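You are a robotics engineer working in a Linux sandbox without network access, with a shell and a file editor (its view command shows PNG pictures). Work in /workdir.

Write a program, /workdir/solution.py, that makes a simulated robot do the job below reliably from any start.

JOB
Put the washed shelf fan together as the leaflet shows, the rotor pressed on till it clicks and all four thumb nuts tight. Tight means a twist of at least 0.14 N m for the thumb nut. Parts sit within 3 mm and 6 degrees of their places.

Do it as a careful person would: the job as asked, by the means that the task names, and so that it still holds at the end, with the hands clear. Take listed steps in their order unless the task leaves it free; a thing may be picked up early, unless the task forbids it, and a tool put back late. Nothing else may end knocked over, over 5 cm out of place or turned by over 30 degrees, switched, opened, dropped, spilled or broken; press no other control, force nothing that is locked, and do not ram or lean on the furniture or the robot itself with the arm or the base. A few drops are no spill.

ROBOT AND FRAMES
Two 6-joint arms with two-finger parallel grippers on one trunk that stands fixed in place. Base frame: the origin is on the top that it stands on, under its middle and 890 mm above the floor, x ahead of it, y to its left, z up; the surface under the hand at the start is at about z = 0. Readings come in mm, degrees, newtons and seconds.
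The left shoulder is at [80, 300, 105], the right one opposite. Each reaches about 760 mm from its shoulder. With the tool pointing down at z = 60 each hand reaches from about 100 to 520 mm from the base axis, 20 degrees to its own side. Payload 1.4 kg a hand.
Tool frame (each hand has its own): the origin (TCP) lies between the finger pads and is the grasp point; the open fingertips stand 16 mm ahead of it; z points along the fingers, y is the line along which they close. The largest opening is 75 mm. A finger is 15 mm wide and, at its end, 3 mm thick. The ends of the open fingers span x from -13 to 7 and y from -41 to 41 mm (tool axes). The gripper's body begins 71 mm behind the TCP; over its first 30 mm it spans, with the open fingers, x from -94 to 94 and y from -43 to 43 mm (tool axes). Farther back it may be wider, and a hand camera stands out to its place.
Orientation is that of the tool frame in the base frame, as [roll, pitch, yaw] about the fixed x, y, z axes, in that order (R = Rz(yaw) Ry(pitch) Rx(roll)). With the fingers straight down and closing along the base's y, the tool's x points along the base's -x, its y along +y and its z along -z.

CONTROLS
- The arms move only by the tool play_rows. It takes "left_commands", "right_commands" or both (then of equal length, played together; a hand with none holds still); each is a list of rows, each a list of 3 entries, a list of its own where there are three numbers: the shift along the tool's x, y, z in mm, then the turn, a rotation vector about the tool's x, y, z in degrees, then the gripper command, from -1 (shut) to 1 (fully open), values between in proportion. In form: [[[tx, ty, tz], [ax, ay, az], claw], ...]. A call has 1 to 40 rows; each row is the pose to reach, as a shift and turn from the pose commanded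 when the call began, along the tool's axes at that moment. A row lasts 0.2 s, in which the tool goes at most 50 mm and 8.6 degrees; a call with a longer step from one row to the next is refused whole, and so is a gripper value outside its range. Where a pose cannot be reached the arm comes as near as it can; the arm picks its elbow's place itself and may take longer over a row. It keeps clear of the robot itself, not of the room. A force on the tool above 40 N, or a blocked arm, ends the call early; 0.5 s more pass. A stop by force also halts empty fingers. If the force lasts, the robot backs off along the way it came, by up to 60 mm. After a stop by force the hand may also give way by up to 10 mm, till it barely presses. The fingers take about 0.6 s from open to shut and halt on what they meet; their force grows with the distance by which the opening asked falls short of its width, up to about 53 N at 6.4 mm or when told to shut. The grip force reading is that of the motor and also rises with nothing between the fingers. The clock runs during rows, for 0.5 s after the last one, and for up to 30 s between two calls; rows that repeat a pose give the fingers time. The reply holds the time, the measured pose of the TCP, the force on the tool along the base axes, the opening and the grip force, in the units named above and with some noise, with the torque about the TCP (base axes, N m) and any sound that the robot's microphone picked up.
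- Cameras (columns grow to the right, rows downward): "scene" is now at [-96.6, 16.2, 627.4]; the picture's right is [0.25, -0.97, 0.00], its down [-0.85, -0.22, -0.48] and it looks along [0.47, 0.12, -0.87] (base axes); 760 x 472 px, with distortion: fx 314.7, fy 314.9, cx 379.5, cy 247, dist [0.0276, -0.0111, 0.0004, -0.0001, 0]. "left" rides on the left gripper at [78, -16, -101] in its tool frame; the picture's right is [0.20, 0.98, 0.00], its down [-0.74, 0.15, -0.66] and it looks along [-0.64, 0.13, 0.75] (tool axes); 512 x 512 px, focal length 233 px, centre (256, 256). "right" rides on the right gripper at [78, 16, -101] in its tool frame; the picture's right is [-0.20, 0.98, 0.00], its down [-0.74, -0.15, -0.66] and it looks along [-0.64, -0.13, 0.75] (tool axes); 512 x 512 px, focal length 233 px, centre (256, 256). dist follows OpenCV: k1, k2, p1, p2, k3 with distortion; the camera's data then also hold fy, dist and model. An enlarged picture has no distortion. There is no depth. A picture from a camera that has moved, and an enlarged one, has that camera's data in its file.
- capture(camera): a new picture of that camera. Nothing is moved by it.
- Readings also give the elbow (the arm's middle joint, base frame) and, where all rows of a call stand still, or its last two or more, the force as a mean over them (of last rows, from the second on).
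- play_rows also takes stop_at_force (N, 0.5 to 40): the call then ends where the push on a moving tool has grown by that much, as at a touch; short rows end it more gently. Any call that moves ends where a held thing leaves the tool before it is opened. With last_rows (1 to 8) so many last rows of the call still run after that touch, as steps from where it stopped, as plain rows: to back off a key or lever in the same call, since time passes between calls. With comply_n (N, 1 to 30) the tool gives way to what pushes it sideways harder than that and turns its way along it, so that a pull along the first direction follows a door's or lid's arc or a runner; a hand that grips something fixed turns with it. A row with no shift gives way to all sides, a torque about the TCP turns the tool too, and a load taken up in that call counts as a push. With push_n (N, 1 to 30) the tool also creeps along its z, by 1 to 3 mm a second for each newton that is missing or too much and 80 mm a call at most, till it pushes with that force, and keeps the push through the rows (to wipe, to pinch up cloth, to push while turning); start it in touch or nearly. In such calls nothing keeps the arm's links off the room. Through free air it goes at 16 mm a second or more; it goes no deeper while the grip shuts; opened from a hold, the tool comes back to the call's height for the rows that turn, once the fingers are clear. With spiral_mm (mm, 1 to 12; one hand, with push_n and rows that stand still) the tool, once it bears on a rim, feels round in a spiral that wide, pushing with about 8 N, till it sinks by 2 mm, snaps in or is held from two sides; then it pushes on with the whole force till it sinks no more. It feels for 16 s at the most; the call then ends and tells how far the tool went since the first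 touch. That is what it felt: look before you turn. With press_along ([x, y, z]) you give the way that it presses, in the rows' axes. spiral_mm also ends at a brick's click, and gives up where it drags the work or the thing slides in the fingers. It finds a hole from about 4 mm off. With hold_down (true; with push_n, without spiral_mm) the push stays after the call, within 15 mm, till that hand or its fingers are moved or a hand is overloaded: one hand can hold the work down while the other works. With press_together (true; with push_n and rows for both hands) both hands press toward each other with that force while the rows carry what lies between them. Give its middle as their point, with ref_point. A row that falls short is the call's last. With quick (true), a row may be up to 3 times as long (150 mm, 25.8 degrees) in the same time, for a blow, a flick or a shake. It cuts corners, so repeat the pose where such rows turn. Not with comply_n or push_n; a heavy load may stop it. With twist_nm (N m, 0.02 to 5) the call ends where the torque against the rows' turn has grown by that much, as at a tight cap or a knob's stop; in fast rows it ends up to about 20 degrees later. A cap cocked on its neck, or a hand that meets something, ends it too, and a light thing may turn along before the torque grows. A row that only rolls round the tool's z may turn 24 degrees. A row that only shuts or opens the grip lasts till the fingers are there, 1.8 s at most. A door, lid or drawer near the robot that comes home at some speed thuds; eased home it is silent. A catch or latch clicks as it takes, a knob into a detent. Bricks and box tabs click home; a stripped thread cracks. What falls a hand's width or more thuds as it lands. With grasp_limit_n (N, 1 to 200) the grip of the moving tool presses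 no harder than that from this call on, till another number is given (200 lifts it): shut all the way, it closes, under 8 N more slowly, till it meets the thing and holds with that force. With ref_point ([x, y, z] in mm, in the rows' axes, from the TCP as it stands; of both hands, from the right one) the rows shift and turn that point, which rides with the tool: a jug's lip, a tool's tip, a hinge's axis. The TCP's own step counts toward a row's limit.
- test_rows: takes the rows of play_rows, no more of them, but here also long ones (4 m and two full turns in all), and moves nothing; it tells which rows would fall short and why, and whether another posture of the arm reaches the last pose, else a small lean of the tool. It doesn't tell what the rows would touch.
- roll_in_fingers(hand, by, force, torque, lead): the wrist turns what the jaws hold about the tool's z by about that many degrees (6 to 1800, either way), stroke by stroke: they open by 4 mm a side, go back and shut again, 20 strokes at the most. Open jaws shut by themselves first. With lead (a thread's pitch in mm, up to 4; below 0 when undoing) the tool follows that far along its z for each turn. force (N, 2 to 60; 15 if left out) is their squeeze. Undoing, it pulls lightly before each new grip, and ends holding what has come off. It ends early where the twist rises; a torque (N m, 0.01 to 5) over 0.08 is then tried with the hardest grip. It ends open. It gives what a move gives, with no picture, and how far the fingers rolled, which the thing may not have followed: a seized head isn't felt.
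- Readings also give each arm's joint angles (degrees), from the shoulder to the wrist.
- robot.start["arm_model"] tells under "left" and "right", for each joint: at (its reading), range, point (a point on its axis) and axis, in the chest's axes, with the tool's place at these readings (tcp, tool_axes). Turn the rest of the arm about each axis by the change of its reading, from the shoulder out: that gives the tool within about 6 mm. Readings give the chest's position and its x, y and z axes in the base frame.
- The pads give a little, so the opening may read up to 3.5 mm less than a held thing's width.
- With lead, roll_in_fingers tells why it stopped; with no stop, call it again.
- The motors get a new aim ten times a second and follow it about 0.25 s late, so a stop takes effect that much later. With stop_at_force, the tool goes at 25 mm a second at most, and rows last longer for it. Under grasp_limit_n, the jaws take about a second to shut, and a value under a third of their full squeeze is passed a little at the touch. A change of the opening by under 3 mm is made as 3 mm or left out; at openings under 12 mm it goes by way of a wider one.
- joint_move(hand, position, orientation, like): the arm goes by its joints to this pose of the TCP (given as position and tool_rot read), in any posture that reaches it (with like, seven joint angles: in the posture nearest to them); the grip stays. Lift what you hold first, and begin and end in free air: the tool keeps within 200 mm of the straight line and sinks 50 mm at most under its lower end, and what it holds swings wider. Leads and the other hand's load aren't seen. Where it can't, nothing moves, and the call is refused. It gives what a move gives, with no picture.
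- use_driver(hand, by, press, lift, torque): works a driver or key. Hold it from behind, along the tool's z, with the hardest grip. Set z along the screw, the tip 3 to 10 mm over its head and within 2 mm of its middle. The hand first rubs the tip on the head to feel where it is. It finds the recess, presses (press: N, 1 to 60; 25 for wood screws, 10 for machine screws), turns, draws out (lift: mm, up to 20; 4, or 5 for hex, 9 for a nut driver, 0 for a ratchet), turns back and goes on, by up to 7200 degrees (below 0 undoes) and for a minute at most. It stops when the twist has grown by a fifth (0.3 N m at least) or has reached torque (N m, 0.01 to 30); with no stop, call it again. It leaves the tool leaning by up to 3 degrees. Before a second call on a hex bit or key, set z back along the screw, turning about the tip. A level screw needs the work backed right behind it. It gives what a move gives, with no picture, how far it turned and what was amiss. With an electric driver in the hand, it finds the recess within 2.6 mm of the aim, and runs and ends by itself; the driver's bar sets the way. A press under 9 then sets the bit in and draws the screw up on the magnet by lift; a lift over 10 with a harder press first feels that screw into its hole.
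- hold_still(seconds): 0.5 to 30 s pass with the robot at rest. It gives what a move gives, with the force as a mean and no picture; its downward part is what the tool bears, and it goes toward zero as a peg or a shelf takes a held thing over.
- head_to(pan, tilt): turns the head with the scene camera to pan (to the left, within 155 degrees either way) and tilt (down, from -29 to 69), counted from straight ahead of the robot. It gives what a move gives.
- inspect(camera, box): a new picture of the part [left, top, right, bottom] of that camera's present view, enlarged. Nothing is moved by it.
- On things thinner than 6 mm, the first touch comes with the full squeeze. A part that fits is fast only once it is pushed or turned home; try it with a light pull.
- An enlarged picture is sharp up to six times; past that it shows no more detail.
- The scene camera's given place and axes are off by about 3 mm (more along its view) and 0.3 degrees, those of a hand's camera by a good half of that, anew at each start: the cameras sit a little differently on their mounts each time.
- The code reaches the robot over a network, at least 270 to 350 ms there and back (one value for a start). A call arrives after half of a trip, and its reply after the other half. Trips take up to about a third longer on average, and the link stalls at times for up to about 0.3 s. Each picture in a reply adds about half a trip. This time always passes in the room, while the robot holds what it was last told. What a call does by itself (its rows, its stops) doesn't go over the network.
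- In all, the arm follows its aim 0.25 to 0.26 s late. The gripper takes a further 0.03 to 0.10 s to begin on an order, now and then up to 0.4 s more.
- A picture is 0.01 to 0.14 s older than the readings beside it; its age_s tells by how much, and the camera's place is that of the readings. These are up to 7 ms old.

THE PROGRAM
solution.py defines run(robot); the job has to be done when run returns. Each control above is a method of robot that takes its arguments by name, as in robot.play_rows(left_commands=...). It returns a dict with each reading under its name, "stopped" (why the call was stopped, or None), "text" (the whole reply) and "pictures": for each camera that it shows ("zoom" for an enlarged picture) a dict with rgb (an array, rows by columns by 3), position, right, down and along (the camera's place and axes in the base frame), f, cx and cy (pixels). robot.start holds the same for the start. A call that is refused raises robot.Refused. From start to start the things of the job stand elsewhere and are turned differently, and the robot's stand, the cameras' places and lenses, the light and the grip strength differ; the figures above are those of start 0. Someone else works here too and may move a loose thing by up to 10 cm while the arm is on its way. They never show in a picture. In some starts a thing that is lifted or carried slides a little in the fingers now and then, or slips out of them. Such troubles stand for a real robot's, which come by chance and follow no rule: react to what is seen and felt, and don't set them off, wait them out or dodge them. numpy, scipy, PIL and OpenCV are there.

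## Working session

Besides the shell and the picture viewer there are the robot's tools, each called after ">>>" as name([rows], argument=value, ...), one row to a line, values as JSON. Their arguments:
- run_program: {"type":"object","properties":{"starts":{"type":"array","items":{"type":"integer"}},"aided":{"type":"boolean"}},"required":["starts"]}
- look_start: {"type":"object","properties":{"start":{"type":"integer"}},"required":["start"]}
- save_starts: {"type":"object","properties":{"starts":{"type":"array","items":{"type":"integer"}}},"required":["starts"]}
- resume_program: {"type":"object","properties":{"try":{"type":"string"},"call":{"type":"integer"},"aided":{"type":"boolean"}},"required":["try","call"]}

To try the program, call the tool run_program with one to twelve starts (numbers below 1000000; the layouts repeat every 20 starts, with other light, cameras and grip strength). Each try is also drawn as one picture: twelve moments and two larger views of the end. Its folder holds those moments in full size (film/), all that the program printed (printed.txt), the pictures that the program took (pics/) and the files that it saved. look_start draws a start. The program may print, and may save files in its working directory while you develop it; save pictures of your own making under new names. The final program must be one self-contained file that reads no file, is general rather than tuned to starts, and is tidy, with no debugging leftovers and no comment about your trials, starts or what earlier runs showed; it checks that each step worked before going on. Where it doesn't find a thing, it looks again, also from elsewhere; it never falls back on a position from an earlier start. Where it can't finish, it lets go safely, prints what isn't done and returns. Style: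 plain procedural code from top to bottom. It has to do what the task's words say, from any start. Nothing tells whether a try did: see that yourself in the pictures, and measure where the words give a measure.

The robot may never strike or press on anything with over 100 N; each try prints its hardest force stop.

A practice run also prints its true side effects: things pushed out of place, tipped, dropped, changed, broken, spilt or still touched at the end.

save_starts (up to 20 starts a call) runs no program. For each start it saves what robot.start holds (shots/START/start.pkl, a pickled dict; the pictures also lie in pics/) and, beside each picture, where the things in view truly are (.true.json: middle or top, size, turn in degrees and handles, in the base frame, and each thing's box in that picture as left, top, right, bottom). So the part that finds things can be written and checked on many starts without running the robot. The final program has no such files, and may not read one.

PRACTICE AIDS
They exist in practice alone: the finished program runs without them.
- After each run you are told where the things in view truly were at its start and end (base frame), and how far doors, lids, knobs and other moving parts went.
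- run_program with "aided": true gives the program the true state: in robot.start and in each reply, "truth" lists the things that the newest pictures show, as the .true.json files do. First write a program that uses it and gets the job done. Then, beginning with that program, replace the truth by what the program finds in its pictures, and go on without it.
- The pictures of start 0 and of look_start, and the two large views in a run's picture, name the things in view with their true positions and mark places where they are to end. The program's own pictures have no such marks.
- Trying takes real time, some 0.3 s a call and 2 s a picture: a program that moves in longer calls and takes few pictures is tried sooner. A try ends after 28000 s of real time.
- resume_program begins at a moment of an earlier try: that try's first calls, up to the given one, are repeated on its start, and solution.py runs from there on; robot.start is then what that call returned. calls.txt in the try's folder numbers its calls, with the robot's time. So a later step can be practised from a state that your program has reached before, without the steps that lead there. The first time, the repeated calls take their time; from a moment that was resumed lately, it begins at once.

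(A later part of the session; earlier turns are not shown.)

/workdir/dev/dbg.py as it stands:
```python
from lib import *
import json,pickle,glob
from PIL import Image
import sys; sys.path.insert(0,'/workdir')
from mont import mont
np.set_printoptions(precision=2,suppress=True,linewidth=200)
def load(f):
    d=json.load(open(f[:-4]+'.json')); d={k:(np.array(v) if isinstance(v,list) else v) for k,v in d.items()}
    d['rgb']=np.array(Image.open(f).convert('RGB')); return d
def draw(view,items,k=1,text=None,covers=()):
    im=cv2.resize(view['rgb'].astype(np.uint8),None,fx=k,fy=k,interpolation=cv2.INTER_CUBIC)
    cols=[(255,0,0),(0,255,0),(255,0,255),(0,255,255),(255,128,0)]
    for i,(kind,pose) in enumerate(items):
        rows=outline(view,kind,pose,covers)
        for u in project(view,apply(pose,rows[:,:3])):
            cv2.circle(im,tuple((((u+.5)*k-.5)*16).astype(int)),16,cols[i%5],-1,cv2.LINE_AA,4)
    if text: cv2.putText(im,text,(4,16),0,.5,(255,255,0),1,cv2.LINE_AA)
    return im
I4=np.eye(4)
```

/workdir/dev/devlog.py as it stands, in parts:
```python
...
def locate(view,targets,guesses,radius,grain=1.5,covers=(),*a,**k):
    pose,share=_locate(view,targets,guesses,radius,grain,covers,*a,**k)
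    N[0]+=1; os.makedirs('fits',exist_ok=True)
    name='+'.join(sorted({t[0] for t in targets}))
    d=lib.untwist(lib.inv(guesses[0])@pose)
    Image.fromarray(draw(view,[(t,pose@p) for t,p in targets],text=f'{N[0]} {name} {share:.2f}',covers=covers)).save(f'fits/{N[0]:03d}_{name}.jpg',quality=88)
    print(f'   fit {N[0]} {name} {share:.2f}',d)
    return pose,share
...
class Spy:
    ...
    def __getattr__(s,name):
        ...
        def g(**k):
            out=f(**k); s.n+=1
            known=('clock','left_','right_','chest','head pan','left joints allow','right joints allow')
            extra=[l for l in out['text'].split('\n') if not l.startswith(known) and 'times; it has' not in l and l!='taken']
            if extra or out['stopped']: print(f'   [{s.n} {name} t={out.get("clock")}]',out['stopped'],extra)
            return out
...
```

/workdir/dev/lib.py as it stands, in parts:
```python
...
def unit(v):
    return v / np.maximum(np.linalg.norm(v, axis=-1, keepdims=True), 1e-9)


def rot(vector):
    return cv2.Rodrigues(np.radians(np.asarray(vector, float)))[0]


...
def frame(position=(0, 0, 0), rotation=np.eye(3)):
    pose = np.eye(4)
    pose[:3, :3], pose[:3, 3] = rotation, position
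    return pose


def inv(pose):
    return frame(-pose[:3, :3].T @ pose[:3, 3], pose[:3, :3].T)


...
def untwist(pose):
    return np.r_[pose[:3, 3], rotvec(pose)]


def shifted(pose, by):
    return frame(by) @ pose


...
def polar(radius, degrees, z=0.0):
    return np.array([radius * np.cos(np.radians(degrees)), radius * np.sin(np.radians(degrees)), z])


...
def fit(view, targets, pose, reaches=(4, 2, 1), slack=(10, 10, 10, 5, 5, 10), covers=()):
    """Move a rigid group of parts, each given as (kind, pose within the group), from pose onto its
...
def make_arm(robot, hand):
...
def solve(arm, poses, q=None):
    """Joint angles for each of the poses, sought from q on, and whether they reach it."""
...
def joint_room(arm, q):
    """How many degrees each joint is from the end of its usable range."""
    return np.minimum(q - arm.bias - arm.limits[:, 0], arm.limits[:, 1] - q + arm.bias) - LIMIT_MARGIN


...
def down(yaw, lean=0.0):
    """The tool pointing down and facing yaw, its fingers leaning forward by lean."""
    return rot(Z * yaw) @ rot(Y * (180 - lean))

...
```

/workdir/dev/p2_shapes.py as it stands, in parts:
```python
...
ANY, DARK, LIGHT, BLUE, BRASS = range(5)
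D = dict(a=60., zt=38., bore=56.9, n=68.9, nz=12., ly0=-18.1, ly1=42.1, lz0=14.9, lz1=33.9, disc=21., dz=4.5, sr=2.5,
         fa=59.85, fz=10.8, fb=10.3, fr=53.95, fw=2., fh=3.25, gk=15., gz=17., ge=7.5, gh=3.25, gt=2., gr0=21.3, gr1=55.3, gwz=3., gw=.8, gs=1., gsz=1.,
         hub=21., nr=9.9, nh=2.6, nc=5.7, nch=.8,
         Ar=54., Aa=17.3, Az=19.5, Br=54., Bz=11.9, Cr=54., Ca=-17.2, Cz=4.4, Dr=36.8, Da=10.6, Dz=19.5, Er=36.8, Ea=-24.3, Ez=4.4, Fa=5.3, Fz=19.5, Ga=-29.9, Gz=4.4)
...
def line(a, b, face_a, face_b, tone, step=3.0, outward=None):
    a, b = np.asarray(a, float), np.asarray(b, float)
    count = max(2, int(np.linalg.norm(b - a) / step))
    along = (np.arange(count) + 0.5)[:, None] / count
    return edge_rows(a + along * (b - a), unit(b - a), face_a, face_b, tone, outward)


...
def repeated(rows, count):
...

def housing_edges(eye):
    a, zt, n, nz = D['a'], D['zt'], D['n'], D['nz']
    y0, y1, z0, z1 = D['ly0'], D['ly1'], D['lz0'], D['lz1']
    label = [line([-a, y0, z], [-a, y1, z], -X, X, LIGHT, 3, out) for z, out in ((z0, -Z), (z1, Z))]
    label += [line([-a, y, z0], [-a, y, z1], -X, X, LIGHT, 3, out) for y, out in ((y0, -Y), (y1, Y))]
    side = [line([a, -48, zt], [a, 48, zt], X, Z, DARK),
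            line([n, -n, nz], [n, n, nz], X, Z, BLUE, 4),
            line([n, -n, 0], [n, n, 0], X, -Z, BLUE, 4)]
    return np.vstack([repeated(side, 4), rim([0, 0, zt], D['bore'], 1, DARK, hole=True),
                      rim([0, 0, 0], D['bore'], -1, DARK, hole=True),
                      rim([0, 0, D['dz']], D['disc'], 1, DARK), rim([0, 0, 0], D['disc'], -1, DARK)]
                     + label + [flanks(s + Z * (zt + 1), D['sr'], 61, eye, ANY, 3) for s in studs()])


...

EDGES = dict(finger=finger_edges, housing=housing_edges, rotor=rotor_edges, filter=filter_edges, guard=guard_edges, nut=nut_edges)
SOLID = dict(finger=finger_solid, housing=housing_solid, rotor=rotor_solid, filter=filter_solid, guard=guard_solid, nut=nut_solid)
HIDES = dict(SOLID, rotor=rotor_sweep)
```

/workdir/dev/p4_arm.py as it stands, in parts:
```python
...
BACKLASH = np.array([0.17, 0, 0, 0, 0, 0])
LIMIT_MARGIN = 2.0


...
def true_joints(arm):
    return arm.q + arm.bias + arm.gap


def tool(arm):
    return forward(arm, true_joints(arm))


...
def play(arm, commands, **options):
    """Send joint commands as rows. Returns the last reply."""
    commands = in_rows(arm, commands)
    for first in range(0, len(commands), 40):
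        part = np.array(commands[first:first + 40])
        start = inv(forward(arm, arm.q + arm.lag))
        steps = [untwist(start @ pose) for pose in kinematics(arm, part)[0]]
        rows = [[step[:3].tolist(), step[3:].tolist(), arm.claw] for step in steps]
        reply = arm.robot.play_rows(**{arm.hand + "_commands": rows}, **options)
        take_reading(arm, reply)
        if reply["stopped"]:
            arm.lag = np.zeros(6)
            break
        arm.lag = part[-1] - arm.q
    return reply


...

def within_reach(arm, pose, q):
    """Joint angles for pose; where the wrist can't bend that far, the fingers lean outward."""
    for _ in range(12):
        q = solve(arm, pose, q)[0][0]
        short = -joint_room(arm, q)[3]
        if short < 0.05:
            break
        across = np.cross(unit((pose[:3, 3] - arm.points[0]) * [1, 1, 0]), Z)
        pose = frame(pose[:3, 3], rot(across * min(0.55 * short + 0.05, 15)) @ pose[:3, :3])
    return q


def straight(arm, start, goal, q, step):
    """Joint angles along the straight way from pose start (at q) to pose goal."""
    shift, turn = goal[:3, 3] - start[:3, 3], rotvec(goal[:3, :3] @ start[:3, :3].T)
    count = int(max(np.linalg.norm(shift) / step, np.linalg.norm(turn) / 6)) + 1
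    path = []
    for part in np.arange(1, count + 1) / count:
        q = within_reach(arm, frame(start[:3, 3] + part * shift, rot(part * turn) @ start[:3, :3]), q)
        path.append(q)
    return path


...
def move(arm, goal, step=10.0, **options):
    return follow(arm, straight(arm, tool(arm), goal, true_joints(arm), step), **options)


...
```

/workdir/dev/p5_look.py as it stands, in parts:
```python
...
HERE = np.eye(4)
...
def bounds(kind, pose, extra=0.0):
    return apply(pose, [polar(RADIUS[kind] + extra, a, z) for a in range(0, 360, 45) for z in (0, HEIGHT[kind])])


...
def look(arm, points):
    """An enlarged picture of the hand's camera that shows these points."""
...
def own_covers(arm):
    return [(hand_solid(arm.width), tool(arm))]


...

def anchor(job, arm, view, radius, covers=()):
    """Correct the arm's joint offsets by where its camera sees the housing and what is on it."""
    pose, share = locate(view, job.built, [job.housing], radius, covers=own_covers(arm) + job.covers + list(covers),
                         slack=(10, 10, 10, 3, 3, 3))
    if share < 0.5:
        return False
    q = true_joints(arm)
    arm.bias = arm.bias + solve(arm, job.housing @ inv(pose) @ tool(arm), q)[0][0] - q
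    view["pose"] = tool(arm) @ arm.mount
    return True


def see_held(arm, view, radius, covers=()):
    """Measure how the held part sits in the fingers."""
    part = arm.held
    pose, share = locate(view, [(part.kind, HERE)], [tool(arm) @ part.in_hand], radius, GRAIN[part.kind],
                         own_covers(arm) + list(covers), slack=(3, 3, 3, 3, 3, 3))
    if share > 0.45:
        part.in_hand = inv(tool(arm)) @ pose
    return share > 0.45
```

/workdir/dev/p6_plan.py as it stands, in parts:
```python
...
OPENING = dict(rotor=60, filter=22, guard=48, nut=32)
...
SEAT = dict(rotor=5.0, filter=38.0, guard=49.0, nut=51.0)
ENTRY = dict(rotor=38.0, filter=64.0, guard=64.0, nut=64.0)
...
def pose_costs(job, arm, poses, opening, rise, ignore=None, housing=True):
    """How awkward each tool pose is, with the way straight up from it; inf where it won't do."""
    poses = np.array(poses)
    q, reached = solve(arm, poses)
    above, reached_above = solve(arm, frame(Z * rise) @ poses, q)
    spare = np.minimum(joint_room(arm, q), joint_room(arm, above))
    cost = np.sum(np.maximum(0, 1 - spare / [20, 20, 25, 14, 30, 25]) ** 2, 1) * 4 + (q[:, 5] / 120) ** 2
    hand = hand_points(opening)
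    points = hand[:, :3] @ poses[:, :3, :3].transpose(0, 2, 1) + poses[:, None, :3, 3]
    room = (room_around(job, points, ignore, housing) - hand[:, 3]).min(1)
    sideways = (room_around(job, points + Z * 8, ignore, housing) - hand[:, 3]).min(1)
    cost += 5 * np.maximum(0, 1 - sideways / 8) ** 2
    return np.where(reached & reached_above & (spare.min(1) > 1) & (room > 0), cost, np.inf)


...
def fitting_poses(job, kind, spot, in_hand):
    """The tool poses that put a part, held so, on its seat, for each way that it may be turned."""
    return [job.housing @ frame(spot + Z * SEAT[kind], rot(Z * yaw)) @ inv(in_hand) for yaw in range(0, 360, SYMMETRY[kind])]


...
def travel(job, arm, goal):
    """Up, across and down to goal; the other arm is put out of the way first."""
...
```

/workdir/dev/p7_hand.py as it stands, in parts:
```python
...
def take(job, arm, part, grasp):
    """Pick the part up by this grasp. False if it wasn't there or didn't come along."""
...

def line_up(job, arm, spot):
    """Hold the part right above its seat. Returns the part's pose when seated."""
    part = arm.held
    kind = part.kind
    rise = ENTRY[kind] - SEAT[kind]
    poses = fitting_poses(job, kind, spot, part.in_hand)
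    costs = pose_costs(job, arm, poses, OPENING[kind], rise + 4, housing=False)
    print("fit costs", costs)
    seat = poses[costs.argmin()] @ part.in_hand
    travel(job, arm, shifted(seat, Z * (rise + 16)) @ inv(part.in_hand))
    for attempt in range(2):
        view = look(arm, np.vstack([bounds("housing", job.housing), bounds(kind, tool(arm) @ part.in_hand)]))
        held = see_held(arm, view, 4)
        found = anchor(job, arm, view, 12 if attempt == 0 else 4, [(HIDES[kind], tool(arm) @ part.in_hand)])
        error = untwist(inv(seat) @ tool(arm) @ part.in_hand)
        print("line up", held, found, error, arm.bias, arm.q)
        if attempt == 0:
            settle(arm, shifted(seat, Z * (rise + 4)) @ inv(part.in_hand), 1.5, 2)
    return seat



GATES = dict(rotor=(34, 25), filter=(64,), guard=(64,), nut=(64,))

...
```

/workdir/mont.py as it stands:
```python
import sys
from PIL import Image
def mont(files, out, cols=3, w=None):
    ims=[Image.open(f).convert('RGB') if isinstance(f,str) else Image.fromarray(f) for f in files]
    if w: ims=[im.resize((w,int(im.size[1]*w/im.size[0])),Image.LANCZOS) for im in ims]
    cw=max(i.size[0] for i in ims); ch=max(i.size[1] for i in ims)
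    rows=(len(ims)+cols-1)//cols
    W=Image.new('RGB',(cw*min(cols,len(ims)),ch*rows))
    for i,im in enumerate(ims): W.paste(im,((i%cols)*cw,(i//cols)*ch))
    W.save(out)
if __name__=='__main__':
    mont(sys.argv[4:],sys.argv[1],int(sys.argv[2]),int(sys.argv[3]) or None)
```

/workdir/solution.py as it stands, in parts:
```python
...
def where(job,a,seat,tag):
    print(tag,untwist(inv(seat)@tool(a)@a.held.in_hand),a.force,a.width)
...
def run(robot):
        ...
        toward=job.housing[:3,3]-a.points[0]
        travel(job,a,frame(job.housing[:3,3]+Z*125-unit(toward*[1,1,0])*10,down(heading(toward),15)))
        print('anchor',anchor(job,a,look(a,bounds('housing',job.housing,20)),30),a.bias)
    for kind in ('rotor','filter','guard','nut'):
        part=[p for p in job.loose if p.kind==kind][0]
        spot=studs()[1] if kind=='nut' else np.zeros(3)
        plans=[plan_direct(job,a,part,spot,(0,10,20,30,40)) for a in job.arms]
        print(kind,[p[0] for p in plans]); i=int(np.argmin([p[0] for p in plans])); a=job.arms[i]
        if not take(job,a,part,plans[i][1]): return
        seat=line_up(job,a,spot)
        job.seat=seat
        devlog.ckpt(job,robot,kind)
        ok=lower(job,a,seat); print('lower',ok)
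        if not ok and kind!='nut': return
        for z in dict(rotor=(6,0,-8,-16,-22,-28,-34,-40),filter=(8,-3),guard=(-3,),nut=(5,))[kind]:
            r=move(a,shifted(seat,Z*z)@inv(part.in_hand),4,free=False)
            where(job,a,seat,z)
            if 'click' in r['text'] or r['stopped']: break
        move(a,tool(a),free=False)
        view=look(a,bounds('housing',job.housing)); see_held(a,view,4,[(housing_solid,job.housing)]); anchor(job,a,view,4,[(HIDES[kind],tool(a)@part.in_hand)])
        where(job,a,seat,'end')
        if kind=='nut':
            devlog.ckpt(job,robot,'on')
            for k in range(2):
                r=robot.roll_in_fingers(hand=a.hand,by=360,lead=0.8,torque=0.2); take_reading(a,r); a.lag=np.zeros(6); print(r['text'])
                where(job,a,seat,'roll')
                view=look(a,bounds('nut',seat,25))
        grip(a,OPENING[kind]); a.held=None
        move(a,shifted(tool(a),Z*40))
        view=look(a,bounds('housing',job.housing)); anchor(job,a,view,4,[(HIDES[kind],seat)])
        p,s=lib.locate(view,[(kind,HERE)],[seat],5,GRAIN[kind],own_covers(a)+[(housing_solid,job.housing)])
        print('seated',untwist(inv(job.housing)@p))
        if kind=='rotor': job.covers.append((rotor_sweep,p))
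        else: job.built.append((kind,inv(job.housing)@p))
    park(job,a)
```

```bash
cd /workdir; cat runs/013*/printed.txt | cut -c1-260
```

```text
   fit 1 finger 1.00 [-2.65  2.   -0.23 -0.05  0.    0.03]
   fit 2 finger 0.89 [-1.46  1.27  1.35 -0.01  0.    0.01]
   fit 3 housing 0.85 [ -3.14 -17.93   6.02  -3.63  -0.9   -2.27]
anchor True [-0.79  2.16 -2.18  3.53  1.63  1.14]
   fit 4 housing 0.88 [ 1.29  3.14  1.62  1.08 -0.01 -0.2 ]
anchor True [ 0.41  0.45 -0.27  0.65  0.71  0.04]
rotor [np.float64(0.40902489779990503), np.float64(0.39362764789006743)]
   fit 5 rotor 0.93 [-0.05  3.27  3.1   0.18 -0.35 -0.24]
      settle [-0.63 -0.36  0.25] [-0.3   0.2  -0.19]
   fit 6 rotor 0.91 [ 0.42  0.51  0.47 -0.01 -0.05 -0.05]
      settle [-0.19  0.29  1.47] [-0.07  0.13  0.24]
      settle [-0.57  0.15  0.17] [-0.02  0.21  0.  ]
   fit 7 rotor 0.91 [ 0.14 -0.03 -0.03  0.03 -0.01 -0.03]
grasp error [ 0.46  0.27 -0.3  -0.07 -0.    0.04]
width 40.5
   fit 8 rotor 0.86 [ 0.6   0.3   0.09  0.02 -0.15 -0.02]
held True 40.5 [-0.48  0.01  0.29  0.03 -0.06 -0.06]
fit costs [0.16 0.08 0.02 0.   0.01 0.04 0.1  0.2  0.32 0.48 1.06 4.52  inf  inf  inf  inf  inf  inf  inf  inf 2.8  0.62 0.42 0.27]
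   [17 play_rows t=35.6] None ['right hand out of reach, approached as far as the arm can: row 4 (row 4: joint 4 at its end (1 is at the shoulder); short by 13.0 mm and 2.0 degrees)']
   fit 9 rotor 0.90 [-0.08  0.06  0.11  0.01 -0.03  0.02]
   fit 10 housing 0.00 [0. 0. 0. 0. 0. 0.]
line up True False [ 77.05 244.69  57.25   2.88  -7.19  21.91] [ 0.41  0.45 -0.27  0.65  0.71  0.04] [76.65 58.15 19.1  84.45 90.92 10.06]
      settle [-45.73  63.4    9.96] [13.52  7.25  2.68]
      settle [-38.14  49.89  28.75] [12.92  7.03 -0.09]
   fit 11 rotor 0.88 [-0.69 -0.07 -0.08 -0.1   1.37 -0.43]
   fit 12 housing 0.19 [ 3.94 -4.19  4.7  -0.7  -0.89 -0.13]
line up True False [10.18 71.51 67.07 14.08 -2.74 -0.38] [ 0.41  0.45 -0.27  0.65  0.71  0.04] [52.05 15.35 88.2  59.46 77.47 10.7 ]
CKPT rotor call 21
   [22 play_rows t=47.3] stopped in row 5 (right hand): the arm was blocked; the commanded pose is now the measured one ['stops so far: 1', 'stopped in row 5 (right hand): the arm was blocked; the commanded pose is now the measured one']
      settle [-39.66  59.41  42.84] [16.92 10.79 -2.08]
   [23 play_rows t=50.1] None ['stops so far: 1']
      settle [-29.81  56.22  36.02] [15.31  6.47  0.45]
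   [24 play_rows t=52.7] None ['stops so far: 1']
      settle [  8.79 -22.44  -2.87] [-6.02 -3.06  2.07]
   [25 play_rows t=54.3] None ['stops so far: 1']
      settle [  8.42 -21.37  -3.09] [-5.68 -2.96  1.64]
   [26 play_rows t=56.0] None ['stops so far: 1']
      settle [  8.26 -18.85  -2.54] [-5.1  -2.68 -0.29]
   [27 play_rows t=57.5] None ['stops so far: 1']
      settle [  8.63 -17.94  -0.51] [-3.73 -1.67 -0.79]
   [28 play_rows t=59.8] None ['stops so far: 1']
   lower 34 5 [ -6.93 -19.86  28.18  -3.43   1.37  -1.13] 33.17655827585453 [-1.  -1.4  9.8]
   [29 play_rows t=61.9] None ['stops so far: 1']
   lower 34 10 [ -6.54 -19.56  25.67  -3.32   1.07  -1.  ] 30.66710193991228 [-0.4  0.5 13.2]
   [30 play_rows t=63.4] None ['stops so far: 1']
      settle [  8.03 -16.43   3.75] [-3.11 -1.6  -1.04]
   [31 play_rows t=64.8] None ['stops so far: 1']
      settle [  7.01 -14.87   3.54] [-2.96 -1.6  -0.84]
   [32 play_rows t=66.2] None ['stops so far: 1']
      settle [  6.7  -10.57   3.27] [-2.05 -1.68 -0.64]
   [33 play_rows t=67.6] None ['stops so far: 1']
      settle [6.16 6.95 1.69] [ 2.   -1.15  0.01]
   [34 play_rows t=68.8] None ['stops so far: 1']
      settle [5.86 6.75 1.49] [ 1.94 -1.06  0.31]
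   [35 play_rows t=70.0] None ['stops so far: 1']
      settle [5.67 6.64 1.4 ] [ 1.8  -1.06  0.39]
   [36 play_rows t=71.8] None ['stops so far: 1']
   lower 25 5 [ 9.62  1.34 21.43  0.35 -2.11  1.15] 26.427764604339366 [ 2.1  0.3 12.9]
   [37 play_rows t=73.8] None ['stops so far: 1']
   lower 25 10 [ 9.82  1.72 20.35  0.17 -2.51  1.41] 25.351147704637334 [ 1.6 -0.1 14.7]
   [38 play_rows t=75.0] None ['stops so far: 1']
      settle [ -2.14   9.59 -10.19] [1.25 1.95 0.92]
   [39 play_rows t=76.4] None ['stops so far: 1']
      settle [-3.68  7.23 -7.28] [1.68 1.65 0.39]
   [40 play_rows t=77.8] None ['stops so far: 1']
      settle [-2.77  5.34 -6.25] [1.27 1.37 0.19]
   [41 play_rows t=79.0] None ['stops so far: 1']
      settle [-1.31  3.06 -4.31] [0.58 0.82 0.07]
   [42 play_rows t=80.2] None ['stops so far: 1']
      settle [-1.27  2.65 -2.91] [ 0.58  0.68 -0.08]
   [43 play_rows t=81.4] None ['stops so far: 1']
      settle [ 0.1   1.1  -0.48] [ 0.17  0.12 -0.23]
   [44 play_rows t=82.8] None ['stops so far: 1']
   lower 25 5 [ 1.28  0.79 18.12  0.21 -0.23  0.06] 23.123033698158252 [1.8 2.3 2.1]
   [45 play_rows t=84.4] None ['stops so far: 1']
   lower 25 10 [ 2.72  0.72 16.53  0.21 -0.93 -0.11] 21.531690006458184 [3.  3.3 5.5]
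lower True
   [46 play_rows t=86.0] None ['stops so far: 1']
6 [ 3.39  0.64 16.24  0.21 -1.43 -0.06] [3.  3.7 7.2] 40.5
   [47 play_rows t=88.0] None ['stops so far: 1']
0 [ 3.85  0.56 16.16  0.21 -1.83 -0.06] [ 2.3  4.9 10.6] 40.5
   [48 play_rows t=90.4] None ['stops so far: 1']
-8 [ 4.48  0.4  15.69  0.21 -2.63 -0.1 ] [ 0.9  1.1 12.5] 40.5
   [49 play_rows t=93.0] None ['stops so far: 1']
-16 [ 4.94  0.26 15.32  0.21 -3.23 -0.16] [ 1.4  1.5 18.1] 40.5
   [50 play_rows t=96.0] None ['stops so far: 1']
-22 [ 5.38  0.4  15.08  0.32 -4.13 -0.13] [-0.7 -0.6 18.8] 40.5
   [51 play_rows t=99.3] None ['stops so far: 1']
-28 [ 5.87  0.37 14.7   0.32 -4.53 -0.14] [-2.2 -1.6 21.5] 40.5
   [52 play_rows t=102.8] stopped in row 14 (right hand): the force on the tool passed its limit at 40 N (the readings are from after the stop); the commanded pose is now the measured one ['heard: snap', 'stops so far: 2, the hardest at 40 N', 'stopped in row 
-34 [ 6.73  3.52 -3.01  1.09 -3.63 -0.13] [-0.2 -1.3  0.7] 40.4
   [53 play_rows t=104.0] None ['stops so far: 2, the hardest at 40 N']
   fit 13 rotor 0.20 [ 1.81  1.59 -0.72  0.61 -0.09 -0.5 ]
   fit 14 housing 0.71 [-1.6   1.47  0.01 -0.13 -0.03  0.28]
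end [ 6.76  1.04 -2.89  1.12 -3.75 -0.41] [0.1 0.  0.6] 40.4
   [55 play_rows t=106.1] None ['stops so far: 2, the hardest at 40 N']
   [56 play_rows t=108.2] None ['stops so far: 2, the hardest at 40 N']
   fit 15 housing 0.72 [-0.47  0.1   0.27  0.2   0.    0.03]
   fit 16 rotor 0.34 [-0.99 -0.44  0.86 -0.53  0.34 -3.03]
seated [-0.39 -1.01  5.86 -0.64  0.11 41.97]
filter [np.float64(inf), np.float64(0.39446324266797483)]
   [58 play_rows t=112.9] None ['stops so far: 2, the hardest at 40 N']
   fit 17 filter 0.97 [ 1.31 -0.5   1.06 -0.59 -0.72  0.17]
   [60 play_rows t=115.0] None ['stops so far: 2, the hardest at 40 N']
      settle [-0.75  0.52  0.84] [-0.4   0.23 -0.03]
   fit 18 filter 0.97 [-0.28  0.27 -0.08  0.06  0.04  0.02]
   [62 play_rows t=116.9] None ['stops so far: 2, the hardest at 40 N']
      settle [-0.14  0.82 -0.21] [-0.34  0.2   0.01]
   [63 play_rows t=118.1] None ['stops so far: 2, the hardest at 40 N']
      settle [1.05 1.01 1.86] [ 0.43 -0.74  0.14]
   [64 play_rows t=119.3] None ['stops so far: 2, the hardest at 40 N']
      settle [-0.65 -0.39 -0.71] [-0.15  0.32 -0.05]
   fit 19 filter 0.98 [-0.01 -0.41 -0.14 -0.08 -0.05 -0.02]
grasp error [ 0.7   0.21  0.64 -0.13  0.04  0.03]
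   [66 play_rows t=121.2] None ['stops so far: 2, the hardest at 40 N']
width 2.9
   [67 play_rows t=123.2] None ['stops so far: 2, the hardest at 40 N']
   fit 20 filter 0.96 [-0.23 -0.21  0.2  -0.22 -0.01  0.04]
held True 2.9 [-0.91  0.01 -0.7   0.03 -0.07  0.03]
fit costs [ inf  inf 0.19 0.17]
   [69 play_rows t=127.3] None ['stops so far: 2, the hardest at 40 N']
   fit 21 filter 0.85 [-0.02 -0.04 -0.05 -0.13 -0.02  0.01]
   fit 22 housing 0.72 [ 0.01 -0.71 -0.08 -0.57 -1.06 -0.01]
line up True True [-1.53 -0.37 40.74 -1.48  0.37  0.05] [-0.75  1.01 -1.04  1.15 -0.46 -0.83] [ 52.63  22.72  80.08  76.68  89.18 -37.51]
   [71 play_rows t=129.4] None ['stops so far: 2, the hardest at 40 N']
      settle [ 0.58 -1.01  1.66] [0.04 0.04 0.1 ]
   [72 play_rows t=130.6] None ['stops so far: 2, the hardest at 40 N']
      settle [-0.42 -0.9  -1.53] [-0.06  0.04  0.1 ]
   fit 23 filter 0.84 [-0.03 -0.01  0.    0.   -0.01 -0.  ]
   fit 24 housing 0.75 [ 0.65  1.81 -0.83 -0.37 -0.03 -0.11]
line up True True [ 3.13 -1.38 29.3  -0.04  0.35  0.23] [-1.01  0.21 -0.15  0.79 -0.72 -1.2 ] [ 53.16  21.59  84.48  72.79  90.57 -37.07]
CKPT filter call 73
   [74 play_rows t=132.6] None ['stops so far: 2, the hardest at 40 N']
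      settle [ 0.05 -0.87 -0.01] [ 0.09  0.28 -0.2 ]
   [75 play_rows t=133.8] None ['stops so far: 2, the hardest at 40 N']
      settle [ 0.36 -0.58  0.27] [0.09 0.08 0.  ]
   [76 play_rows t=135.4] None ['stops so far: 2, the hardest at 40 N']
   lower 64 5 [ 0.28  0.01 26.75  0.23  0.28  0.1 ] 64.74913296393474 [2.  2.6 5.8]
   [77 play_rows t=137.2] None ['stops so far: 2, the hardest at 40 N']
   lower 64 10 [ 0.36  0.25 26.45  0.33  0.28  0.01] 64.44547637497493 [2.6 3.  9.7]
   [78 play_rows t=138.3] None ['stops so far: 2, the hardest at 40 N']
      settle [-0.25 -0.79 -0.33] [ 0.08 -0.12  0.05]
   [79 play_rows t=139.6] None ['stops so far: 2, the hardest at 40 N']
      settle [-0.21 -1.05 -0.23] [-0.01 -0.12  0.08]
   [80 play_rows t=140.8] None ['stops so far: 2, the hardest at 40 N']
      settle [-0.2  -0.64 -0.13] [-0.01 -0.02  0.06]
   [81 play_rows t=142.2] None ['stops so far: 2, the hardest at 40 N']
   lower 64 5 [ 0.27  0.15 26.49  0.12  0.08  0.02] 64.49401578853796 [1.  3.3 6.4]
   [82 play_rows t=143.8] None ['stops so far: 2, the hardest at 40 N']
   lower 64 10 [ 0.25  0.27 26.32  0.23  0.18  0.07] 64.31878718589122 [1.8 2.8 9.7]
   [83 play_rows t=144.9] None ['stops so far: 2, the hardest at 40 N']
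      settle [-0.76 -1.64  0.09] [-0.41  0.19 -0.04]
   [84 play_rows t=146.2] None ['stops so far: 2, the hardest at 40 N']
      settle [-0.33 -0.61  0.38] [-0.11  0.08 -0.05]
   [85 play_rows t=147.8] None ['stops so far: 2, the hardest at 40 N']
   lower 64 5 [-0.71  0.83 26.77  0.33  0.38 -0.01] 64.7709476948549 [0.1 0.7 3.9]
   [86 play_rows t=149.6] None ['stops so far: 2, the hardest at 40 N']
   lower 64 10 [-0.74  0.94 26.5   0.43  0.48  0.02] 64.49602961323914 [1.6 2.2 9.4]
   [87 play_rows t=150.8] None ['stops so far: 2, the hardest at 40 N']
      settle [ 1.06  0.91 -0.42] [-0.31  0.18  0.03]
   [88 play_rows t=152.0] None ['stops so far: 2, the hardest at 40 N']
      settle [1.7  1.5  0.36] [-0.02 -0.12 -0.02]
   [89 play_rows t=153.2] None ['stops so far: 2, the hardest at 40 N']
      settle [0.48 0.46 0.16] [ 0.18 -0.13  0.01]
   [90 play_rows t=154.8] None ['stops so far: 2, the hardest at 40 N']
   lower 64 5 [-0.59  0.66 26.65  0.23  0.28  0.02] 64.6458846766144 [1.3 2.8 5.6]
   [91 play_rows t=156.6] None ['stops so far: 2, the hardest at 40 N']
   lower 64 10 [-0.53  0.71 26.37  0.33  0.38  0.05] 64.37165454329633 [1.6 4.  9.3]
lower False
```

```bash
cd /workdir; python3 -c "
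from mont import mont
import glob
f=sorted(glob.glob('runs/013*/fits/*.jpg'))
mont([f[i] for i in (19,21,22,23)],'pics/m.png',2,760)"
```

```text
(no output)
```

View /workdir/pics/m.png

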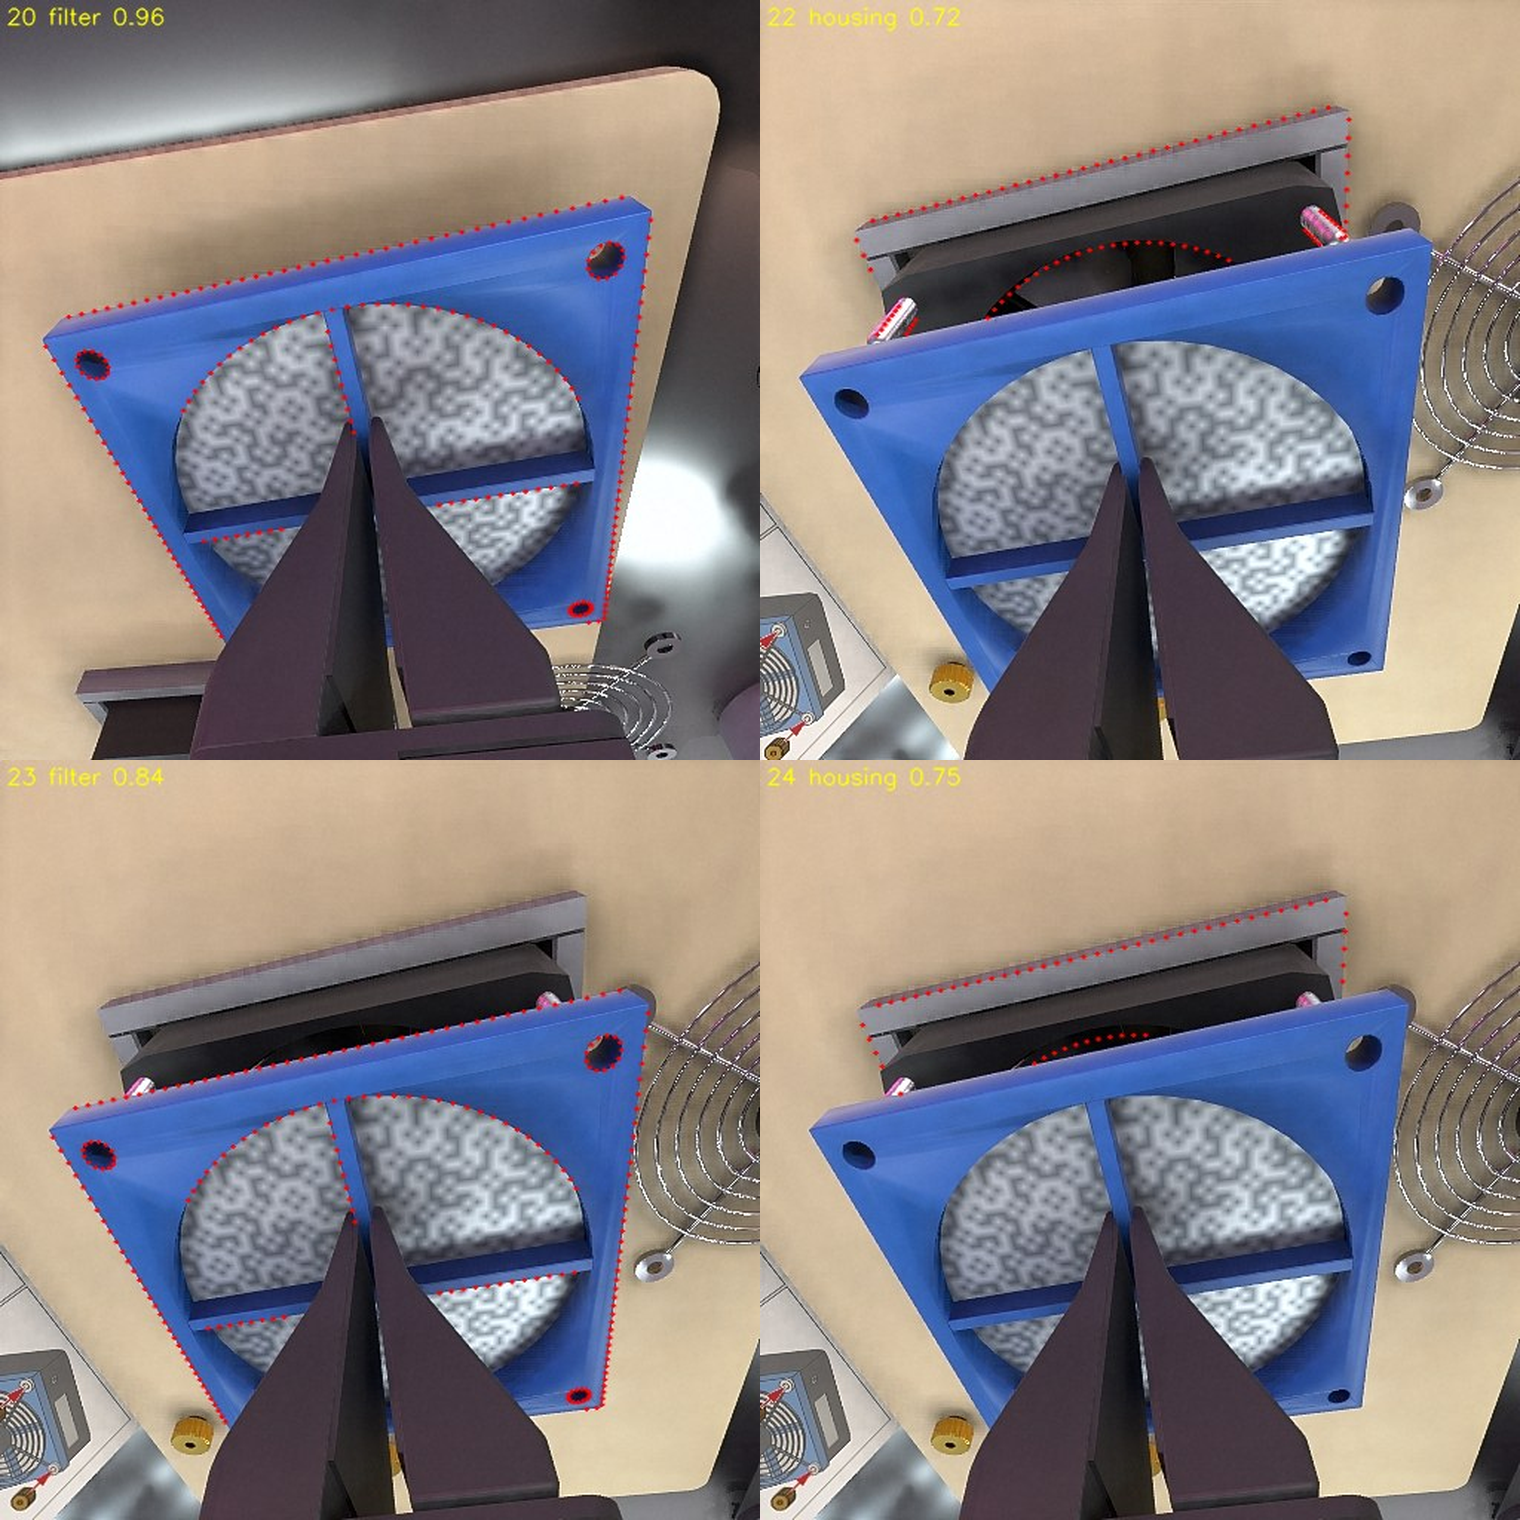

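```bash
cd /workdir/dev; python3 - <<'E'
from dbg import *
S=pickle.load(open('/workdir/shots/0/start.pkl','rb'))
a=make_arm(SimpleNamespace(start=S),'right')
print(a.limits,a.points,a.axes,a.at,a.rest,sep='\n')
import time
for r in (200,300,400,450,500,550):
  out=[]
  for z in (30,70,110,150,190):
    P=[frame(a.points[0]*[1,1,0]+polar(r,30,z),down(30,l)) for l in range(0,60,2)]
    t=time.time(); q,ok=solve(a,P); ok&=joint_room(a,q).min(1)>0
    out.append((2*int(ok.argmax()),q[ok.argmax(),1:4].round().tolist()) if ok.any() else None)
  print(r,out,round(time.time()-t,3))
E
grep -n "" /workdir/runs/013*/calls.txt | sed -n 14,24p
```

```text
[[-148.  173.]
 [ -88.  118.]
 [   2.  175.]
 [ -88.   88.]
 [   2.  178.]
 [-118.  118.]]
[[  60.2 -300.    64. ]
 [  80.2 -299.8  104.9]
 [ 197.  -298.8  341.7]
 [ 448.6 -296.7  359.5]
 [ 486.1 -296.4  284.5]
 [ 445.6 -296.6  250.3]]
[[ 0.    0.    1.  ]
 [-0.01  1.    0.  ]
 [-0.01  1.    0.  ]
 [-0.01  1.    0.  ]
 [-1.   -0.01  0.03]
 [-0.03  0.01 -1.  ]]
[ 0.48 26.27 73.43 81.89 89.69  0.48]
[[  -1.      0.     -0.03  398.  ]
 [   0.      1.      0.01 -295.9 ]
 [   0.03    0.01   -1.    120.5 ]
 [   0.      0.      0.      1.  ]]
200 [(0, [-2.0, 129.0, 53.0]), (0, [-5.0, 122.0, 63.0]), (0, [-6.0, 114.0, 72.0]), (0, [-6.0, 104.0, 81.0]), (6, [-10.0, 98.0, 86.0])] 0.002
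300 [(0, [19.0, 104.0, 57.0]), (0, [17.0, 98.0, 65.0]), (0, [16.0, 90.0, 74.0]), (0, [16.0, 80.0, 84.0]), (8, [10.0, 77.0, 84.0])] 0.001
400 [(0, [41.0, 70.0, 69.0]), (0, [41.0, 62.0, 77.0]), (2, [39.0, 55.0, 84.0]), (8, [34.0, 53.0, 84.0]), (14, [30.0, 50.0, 86.0])] 0.005
450 [(0, [58.0, 41.0, 82.0]), (4, [52.0, 41.0, 83.0]), (8, [49.0, 37.0, 86.0]), (14, [44.0, 37.0, 85.0]), (20, [40.0, 35.0, 85.0])] 0.007
500 [(10, [62.0, 31.0, 77.0]), (14, [57.0, 33.0, 77.0]), (18, [53.0, 30.0, 79.0]), (24, [46.0, 34.0, 76.0]), (28, [49.0, 20.0, 83.0])] 0.006
550 [(20, [71.0, 14.0, 75.0]), (24, [61.0, 25.0, 70.0]), (28, [58.0, 24.0, 71.0]), (34, [49.0, 33.0, 64.0]), (38, [49.0, 24.0, 69.0])] 0.005
14:14 31.6 s play_rows
15:15 33.6 s play_rows
16:16 33.9 s inspect
17:17 35.6 s play_rows
18:18 35.9 s inspect
19:19 42.4 s play_rows
20:20 45.0 s play_rows
21:21 45.3 s inspect
22:22 47.3 s play_rows
23:23 50.1 s play_rows
24:24 52.7 s play_rows
```

```bash
cd /workdir/dev; python3 - <<'E'
s=open('p4_arm.py').read()
old=s[s.index('def within_reach('):s.index('def straight(')]
new='''def within_reach(arm, pose, q):
    """Joint angles for pose; where the arm can't take it, the fingers lean outward as far as needed."""
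    across = np.cross(unit((pose[:3, 3] - arm.points[0]) * [1, 1, 0]), Z)
    for leans in ([0], range(1, 50)):
        found, reached = solve(arm, [frame(pose[:3, 3], rot(across * lean) @ pose[:3, :3]) for lean in leans], q)
        room = np.where(reached, np.minimum(joint_room(arm, found).min(1), 0), -np.inf)
        if room.max() == 0:
            break
    if not reached.any():
        raise Mishap("a place is out of reach")
    return found[room.argmax()] - np.minimum(joint_room(arm, found[room.argmax()]), 0) * np.sign(
        arm.limits.mean(1) - found[room.argmax()])


'''
s=s.replace(old,new)
s=s.replace('''LIMIT_MARGIN = 2.0
''','''LIMIT_MARGIN = np.array([2, 2, 18, 2, 2, 2.0])


class Mishap(Exception):
    """A step didn't go as it should."""
''')
s=s.replace('''        if reply["stopped"]:
            arm.lag = np.zeros(6)
            break''','''        if "out of reach" in reply["text"]:
            reply["stopped"] = reply["stopped"] or "out of reach"
        if reply["stopped"]:
            arm.lag = np.zeros(6)
            break''')
open('p4_arm.py','w').write(s)

s=open('p2_shapes.py').read()
s=s.replace('''    side = [line([a, -48, zt], [a, 48, zt], X, Z, DARK),
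            line([n, -n, nz], [n, n, nz], X, Z, BLUE, 4),
            line([n, -n, 0], [n, n, 0], X, -Z, BLUE, 4)]
''','''    side = [line([a, -48, zt], [a, 48, zt], X, Z, DARK)]
''')
s=s.replace('''def housing_edges(eye):''','''def nest_edges(eye):
    n, nz = D['n'], D['nz']
    return repeated([line([n, -n, nz], [n, n, nz], X, Z, BLUE, 4), line([n, -n, 0], [n, n, 0], X, -Z, BLUE, 4)], 4)


def housing_edges(eye):''')
s=s.replace("EDGES = dict(finger=finger_edges,","EDGES = dict(nest=nest_edges, finger=finger_edges,").replace("SOLID = dict(finger=","SOLID = dict(nest=housing_solid, finger=")
open('p2_shapes.py','w').write(s)

s=open('p5_look.py').read()
old=s[s.index('def anchor('):s.index('def see_held(')]
new='''def anchor(job, arm, view, radius, covers=()):
    """Correct the arm's joint offsets by where its camera sees the housing and what is on it.
    The housing has play in its nest, so the nest only helps to find it."""
    covers = own_covers(arm) + job.covers + list(covers)
    pose, share = locate(view, job.built + [("nest", HERE)], [job.housing], radius, covers=covers, slack=(10, 10, 10, 3, 3, 3))
    if share < 0.5:
        return False
    pose = fit(view, job.built, pose, (1.5, 1, 0.7), (1.5, 1.5, 1, 0.4, 0.4, 1), covers)[0]
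    q = true_joints(arm)
    arm.bias = arm.bias + solve(arm, job.housing @ inv(pose) @ tool(arm), q)[0][0] - q
    view["pose"] = tool(arm) @ arm.mount
    return True


'''
s=s.replace(old,new)
open('p5_look.py','w').write(s)

s=open('p6_plan.py').read()
s=s.replace("spare / [20, 20, 25, 14, 30, 25]) ** 2, 1) * 4 + (q[:, 5] / 120) ** 2","spare / [20, 20, 40, 14, 30, 25]) ** 2, 1) * 4 + (q[:, 5] / 120) ** 2")
open('p6_plan.py','w').write(s)

s=open('p7_hand.py').read()
old=s[s.index('def line_up('):s.index('GATES =')]
new='''def best_seat(job, arm, kind, spot, in_hand):
    """The pose on its seat in which a part that is held so is easiest to fit."""
    poses = fitting_poses(job, kind, spot, in_hand)
    costs = pose_costs(job, arm, poses, OPENING[kind], ENTRY[kind] - SEAT[kind] + 4, housing=False)
    return poses[costs.argmin()] @ in_hand


def sight_seat(job, arm, kind, spot, grasp):
    """Sight the housing with the empty hand, posed as it will be with the part that then hides it."""
    goal = shifted(best_seat(job, arm, kind, spot, inv(grasp)), Z * (ENTRY[kind] - SEAT[kind] + 6)) @ grasp
    travel(job, arm, goal)
    for radius in (10, 4):
        print("sight", anchor(job, arm, look(arm, bounds("housing", job.housing)), radius), arm.bias)
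        if np.linalg.norm(tool(arm)[:3, 3] - goal[:3, 3]) < 6:
            break
        move(arm, goal)


def line_up(job, arm, spot):
    """Hold the part right above its seat. Returns the part's pose when seated."""
    part = arm.held
    kind = part.kind
    rise = ENTRY[kind] - SEAT[kind]
    seat = best_seat(job, arm, kind, spot, part.in_hand)
    travel(job, arm, shifted(seat, Z * (rise + (18 if kind == "nut" else 8))) @ inv(part.in_hand))
    view = look(arm, np.vstack([bounds("housing", job.housing), bounds(kind, tool(arm) @ part.in_hand)]))
    held = see_held(arm, view, 4)
    if kind == "nut":
        found = anchor(job, arm, view, 6, [(HIDES[kind], tool(arm) @ part.in_hand)])
        view = look(arm, np.vstack([bounds("nut", seat, 8), bounds(kind, tool(arm) @ part.in_hand, 4)]))
        held = see_held(arm, view, 4)
    print("line up", held, untwist(inv(seat) @ tool(arm) @ part.in_hand), arm.bias, arm.q)
    return seat


'''
s=s.replace(old,new).replace("rotor=(34, 25)","rotor=(34, 22)")
open('p7_hand.py','w').write(s)
s=open('../solution.py').read()
s=s.replace("        if not take(job,a,part,plans[i][1]): return","        sight_seat(job,a,kind,spot,plans[i][1])\n        if not take(job,a,part,plans[i][1]): return")
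s=s.replace("'click' in","'snap' in")
s=s.replace("        view=look(a,bounds('housing',job.housing)); see_held(a,view,4,[(housing_solid,job.housing)]); anchor(job,a,view,4,[(HIDES[kind],tool(a)@part.in_hand)])\n","")
s=s.replace("anchor(job,a,view,4,[(HIDES[kind],seat)])","print(anchor(job,a,view,4,[(HIDES[kind],seat)]),a.bias)")
open('../solution.py','w').write(s)
s=open('devlog.py').read()
s=s.replace("known=('clock',","known=('stops so far','stopped in row','clock',")
open('devlog.py','w').write(s)
E
sh mk.sh
```

```text
(no output)
```

>>> run_program(starts=[0], aided=true)

```text
start 0: the program ran to its end; ended at 329 s after 123 calls; force stops 0; side effects: none; picture: runs/014_start0/film.png
truly, at the start (base frame, mm): dust filter middle [212.0, -210.0, 18.0], turned -86.0 degrees; wire guard middle [143.0, -23.0, 19.0], turned 101.0 degrees; seven-vane rotor middle [167.0, 161.0, 27.0], turned 45.0 degrees; thumb nut middle [319.0, 150.0, 20.0], turned -132.0 degrees; thumb nut middle [443.0, 216.0, 20.0], turned -31.0 degrees; thumb nut middle [377.0, 29.0, 20.0], turned -171.0 degrees; thumb nut middle [417.0, 109.0, 20.0], turned -126.0 degrees; fan leaflet middle [547.0, -100.0, 133.0], turned -90.0 degrees; misting bottle trigger middle [219.0, 458.0, 184.0], turned to -0.0 degrees (shut 0.0, open 20.0); misting bottle middle [189.0, 463.0, 114.0], turned 170.0 degrees; fan housing middle [290.0, -30.0, 44.0], turned -90.0 degrees; fan work board middle [290.0, -30.0, 12.0], turned -90.0 degrees
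truly, at the end (base frame, mm): dust filter middle [291.0, -31.0, 56.0], turned -90.0 degrees; wire guard middle [291.0, -32.0, 69.0], turned 90.0 degrees; thumb nut middle [238.0, 22.0, 76.0], turned 70.0 degrees; thumb nut middle [443.0, 216.0, 20.0], turned -31.0 degrees; thumb nut middle [377.0, 29.0, 20.0], turned -171.0 degrees; thumb nut middle [417.0, 109.0, 20.0], turned -126.0 degrees; misting bottle trigger middle [219.0, 458.0, 184.0], turned to -0.0 degrees (shut 0.0, open 20.0); misting bottle middle [189.0, 463.0, 114.0], turned 170.0 degrees; fan leaflet middle [547.0, -100.0, 133.0], turned -90.0 degrees
truly, parts that move: misting bottle trigger turns from 0 (shut) to 20 (open) degrees: -0 at the start, -0 to -0 on the way, -0 at the end
-1.22  0.57 -1.68] [0.31 0.25 0.08]
      settle [-0.62  0.41 -0.81] [0.13 0.16 0.06]
   lower 64 5 [ 0.97 -0.94  9.89 -0.24 -0.24  0.07] 60.88806783756178 [-0.1  0.4  1. ]
lower True
5 [ 1.11 -1.35  7.9  -0.24 -0.24  0.09] [-0.1 -0.7  1.8] 18.7
end [ 1.18 -1.58  8.12 -0.34 -0.26  0.14] [-1.6  1.1 -0.2] 18.7
CKPT on call 115
   [116 roll_in_fingers t=252.9] None ['fingers rolled: 127.0', 'strokes: 5']
clock: 252.9
left_position: [229.1, 5.4, 91.9]
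left_tool_rot: [175.2, -0.1, -3.3]
left_ft_force: [0.1, 1.4, -0.4]
left_mean force: [-0.42, 1.14, -0.25]
left_wrist_torque: [0.07, 0.02, -0.01]
left_width: 75.0
left_gripper_force: 0.1
left_joint angles: [65.7, 6.6, 0.0, 105.3, 63.8, 87.9, -117.5]
left_elbow: [80.9, 254.0, 367.1]
right_position: [327.0, -302.9, 398.3]
right_tool_rot: [178.9, 56.1, 179.0]
right_ft_force: [0.1, 0.4, 0.0]
right_mean force: [0.24, 0.11, -0.16]
right_wrist_torque: [-0.01, -0.03, 0.03]
right_width: 47.5
right_gripper_force: 0.1
right_joint angles: [-1.5, -15.1, 0.0, 62.8, 76.2, 88.5, -0.3]
right_elbow: [10.9, -299.1, 360.1]
chest position: [0.2, -0.0, 104.9]
chest axes: [[1.0, 0.0, 0.0], [0.0, 1.0, 0.0], [0.0, 0.0, 1.0]]
head pan, tilt: [14.3, 61.0]
fingers rolled: 127.0
strokes: 5
roll [   1.62    4.73    2.28   -1.58    2.58 -120.7 ] [ 0.1  1.4 -0.4] 75.0
   [118 roll_in_fingers t=316.9] None ['fingers rolled: 2.0', 'strokes: 2']
clock: 316.9
left_position: [229.3, 5.7, 87.1]
left_tool_rot: [174.9, -0.2, -3.2]
left_ft_force: [0.1, 1.4, 0.8]
left_mean force: [-0.15, 0.48, 0.26]
left_wrist_torque: [0.02, -0.01, -0.02]
left_width: 74.6
left_gripper_force: 0.1
left_joint angles: [65.6, 6.4, 0.0, 106.7, 62.3, 87.8, -117.5]
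left_elbow: [79.8, 255.0, 367.1]
right_position: [326.9, -302.9, 398.3]
right_tool_rot: [178.9, 56.1, 179.0]
right_ft_force: [1.1, 0.2, -1.0]
right_mean force: [0.17, -0.07, 0.06]
right_wrist_torque: [0.04, -0.04, 0.02]
right_width: 47.5
right_gripper_force: 0.2
right_joint angles: [-1.6, -15.1, 0.0, 62.8, 76.2, 88.4, -0.3]
right_elbow: [10.9, -299.1, 360.1]
chest position: [0.2, -0.0, 104.9]
chest axes: [[1.0, 0.0, 0.0], [0.0, 1.0, 0.0], [0.0, 0.0, 1.0]]
head pan, tilt: [14.3, 61.0]
fingers rolled: 2.0
strokes: 2
roll [   1.78    4.68   -2.58   -1.4     2.92 -120.66] [0.1 1.4 0.8] 74.6
   fit 37 filter+guard+housing+nest 0.42 [ 3.   -4.4   1.58  2.19 -0.74  0.6 ]
False [-0.46  2.05 -1.4   2.83  2.88  1.57]
   fit 38 nut 0.30 [ 3.28 -1.85 -1.21 -1.43 -1.13 -0.  ]
seated [ -56.14   53.44   49.79   -1.9     1.84 -164.98]
```

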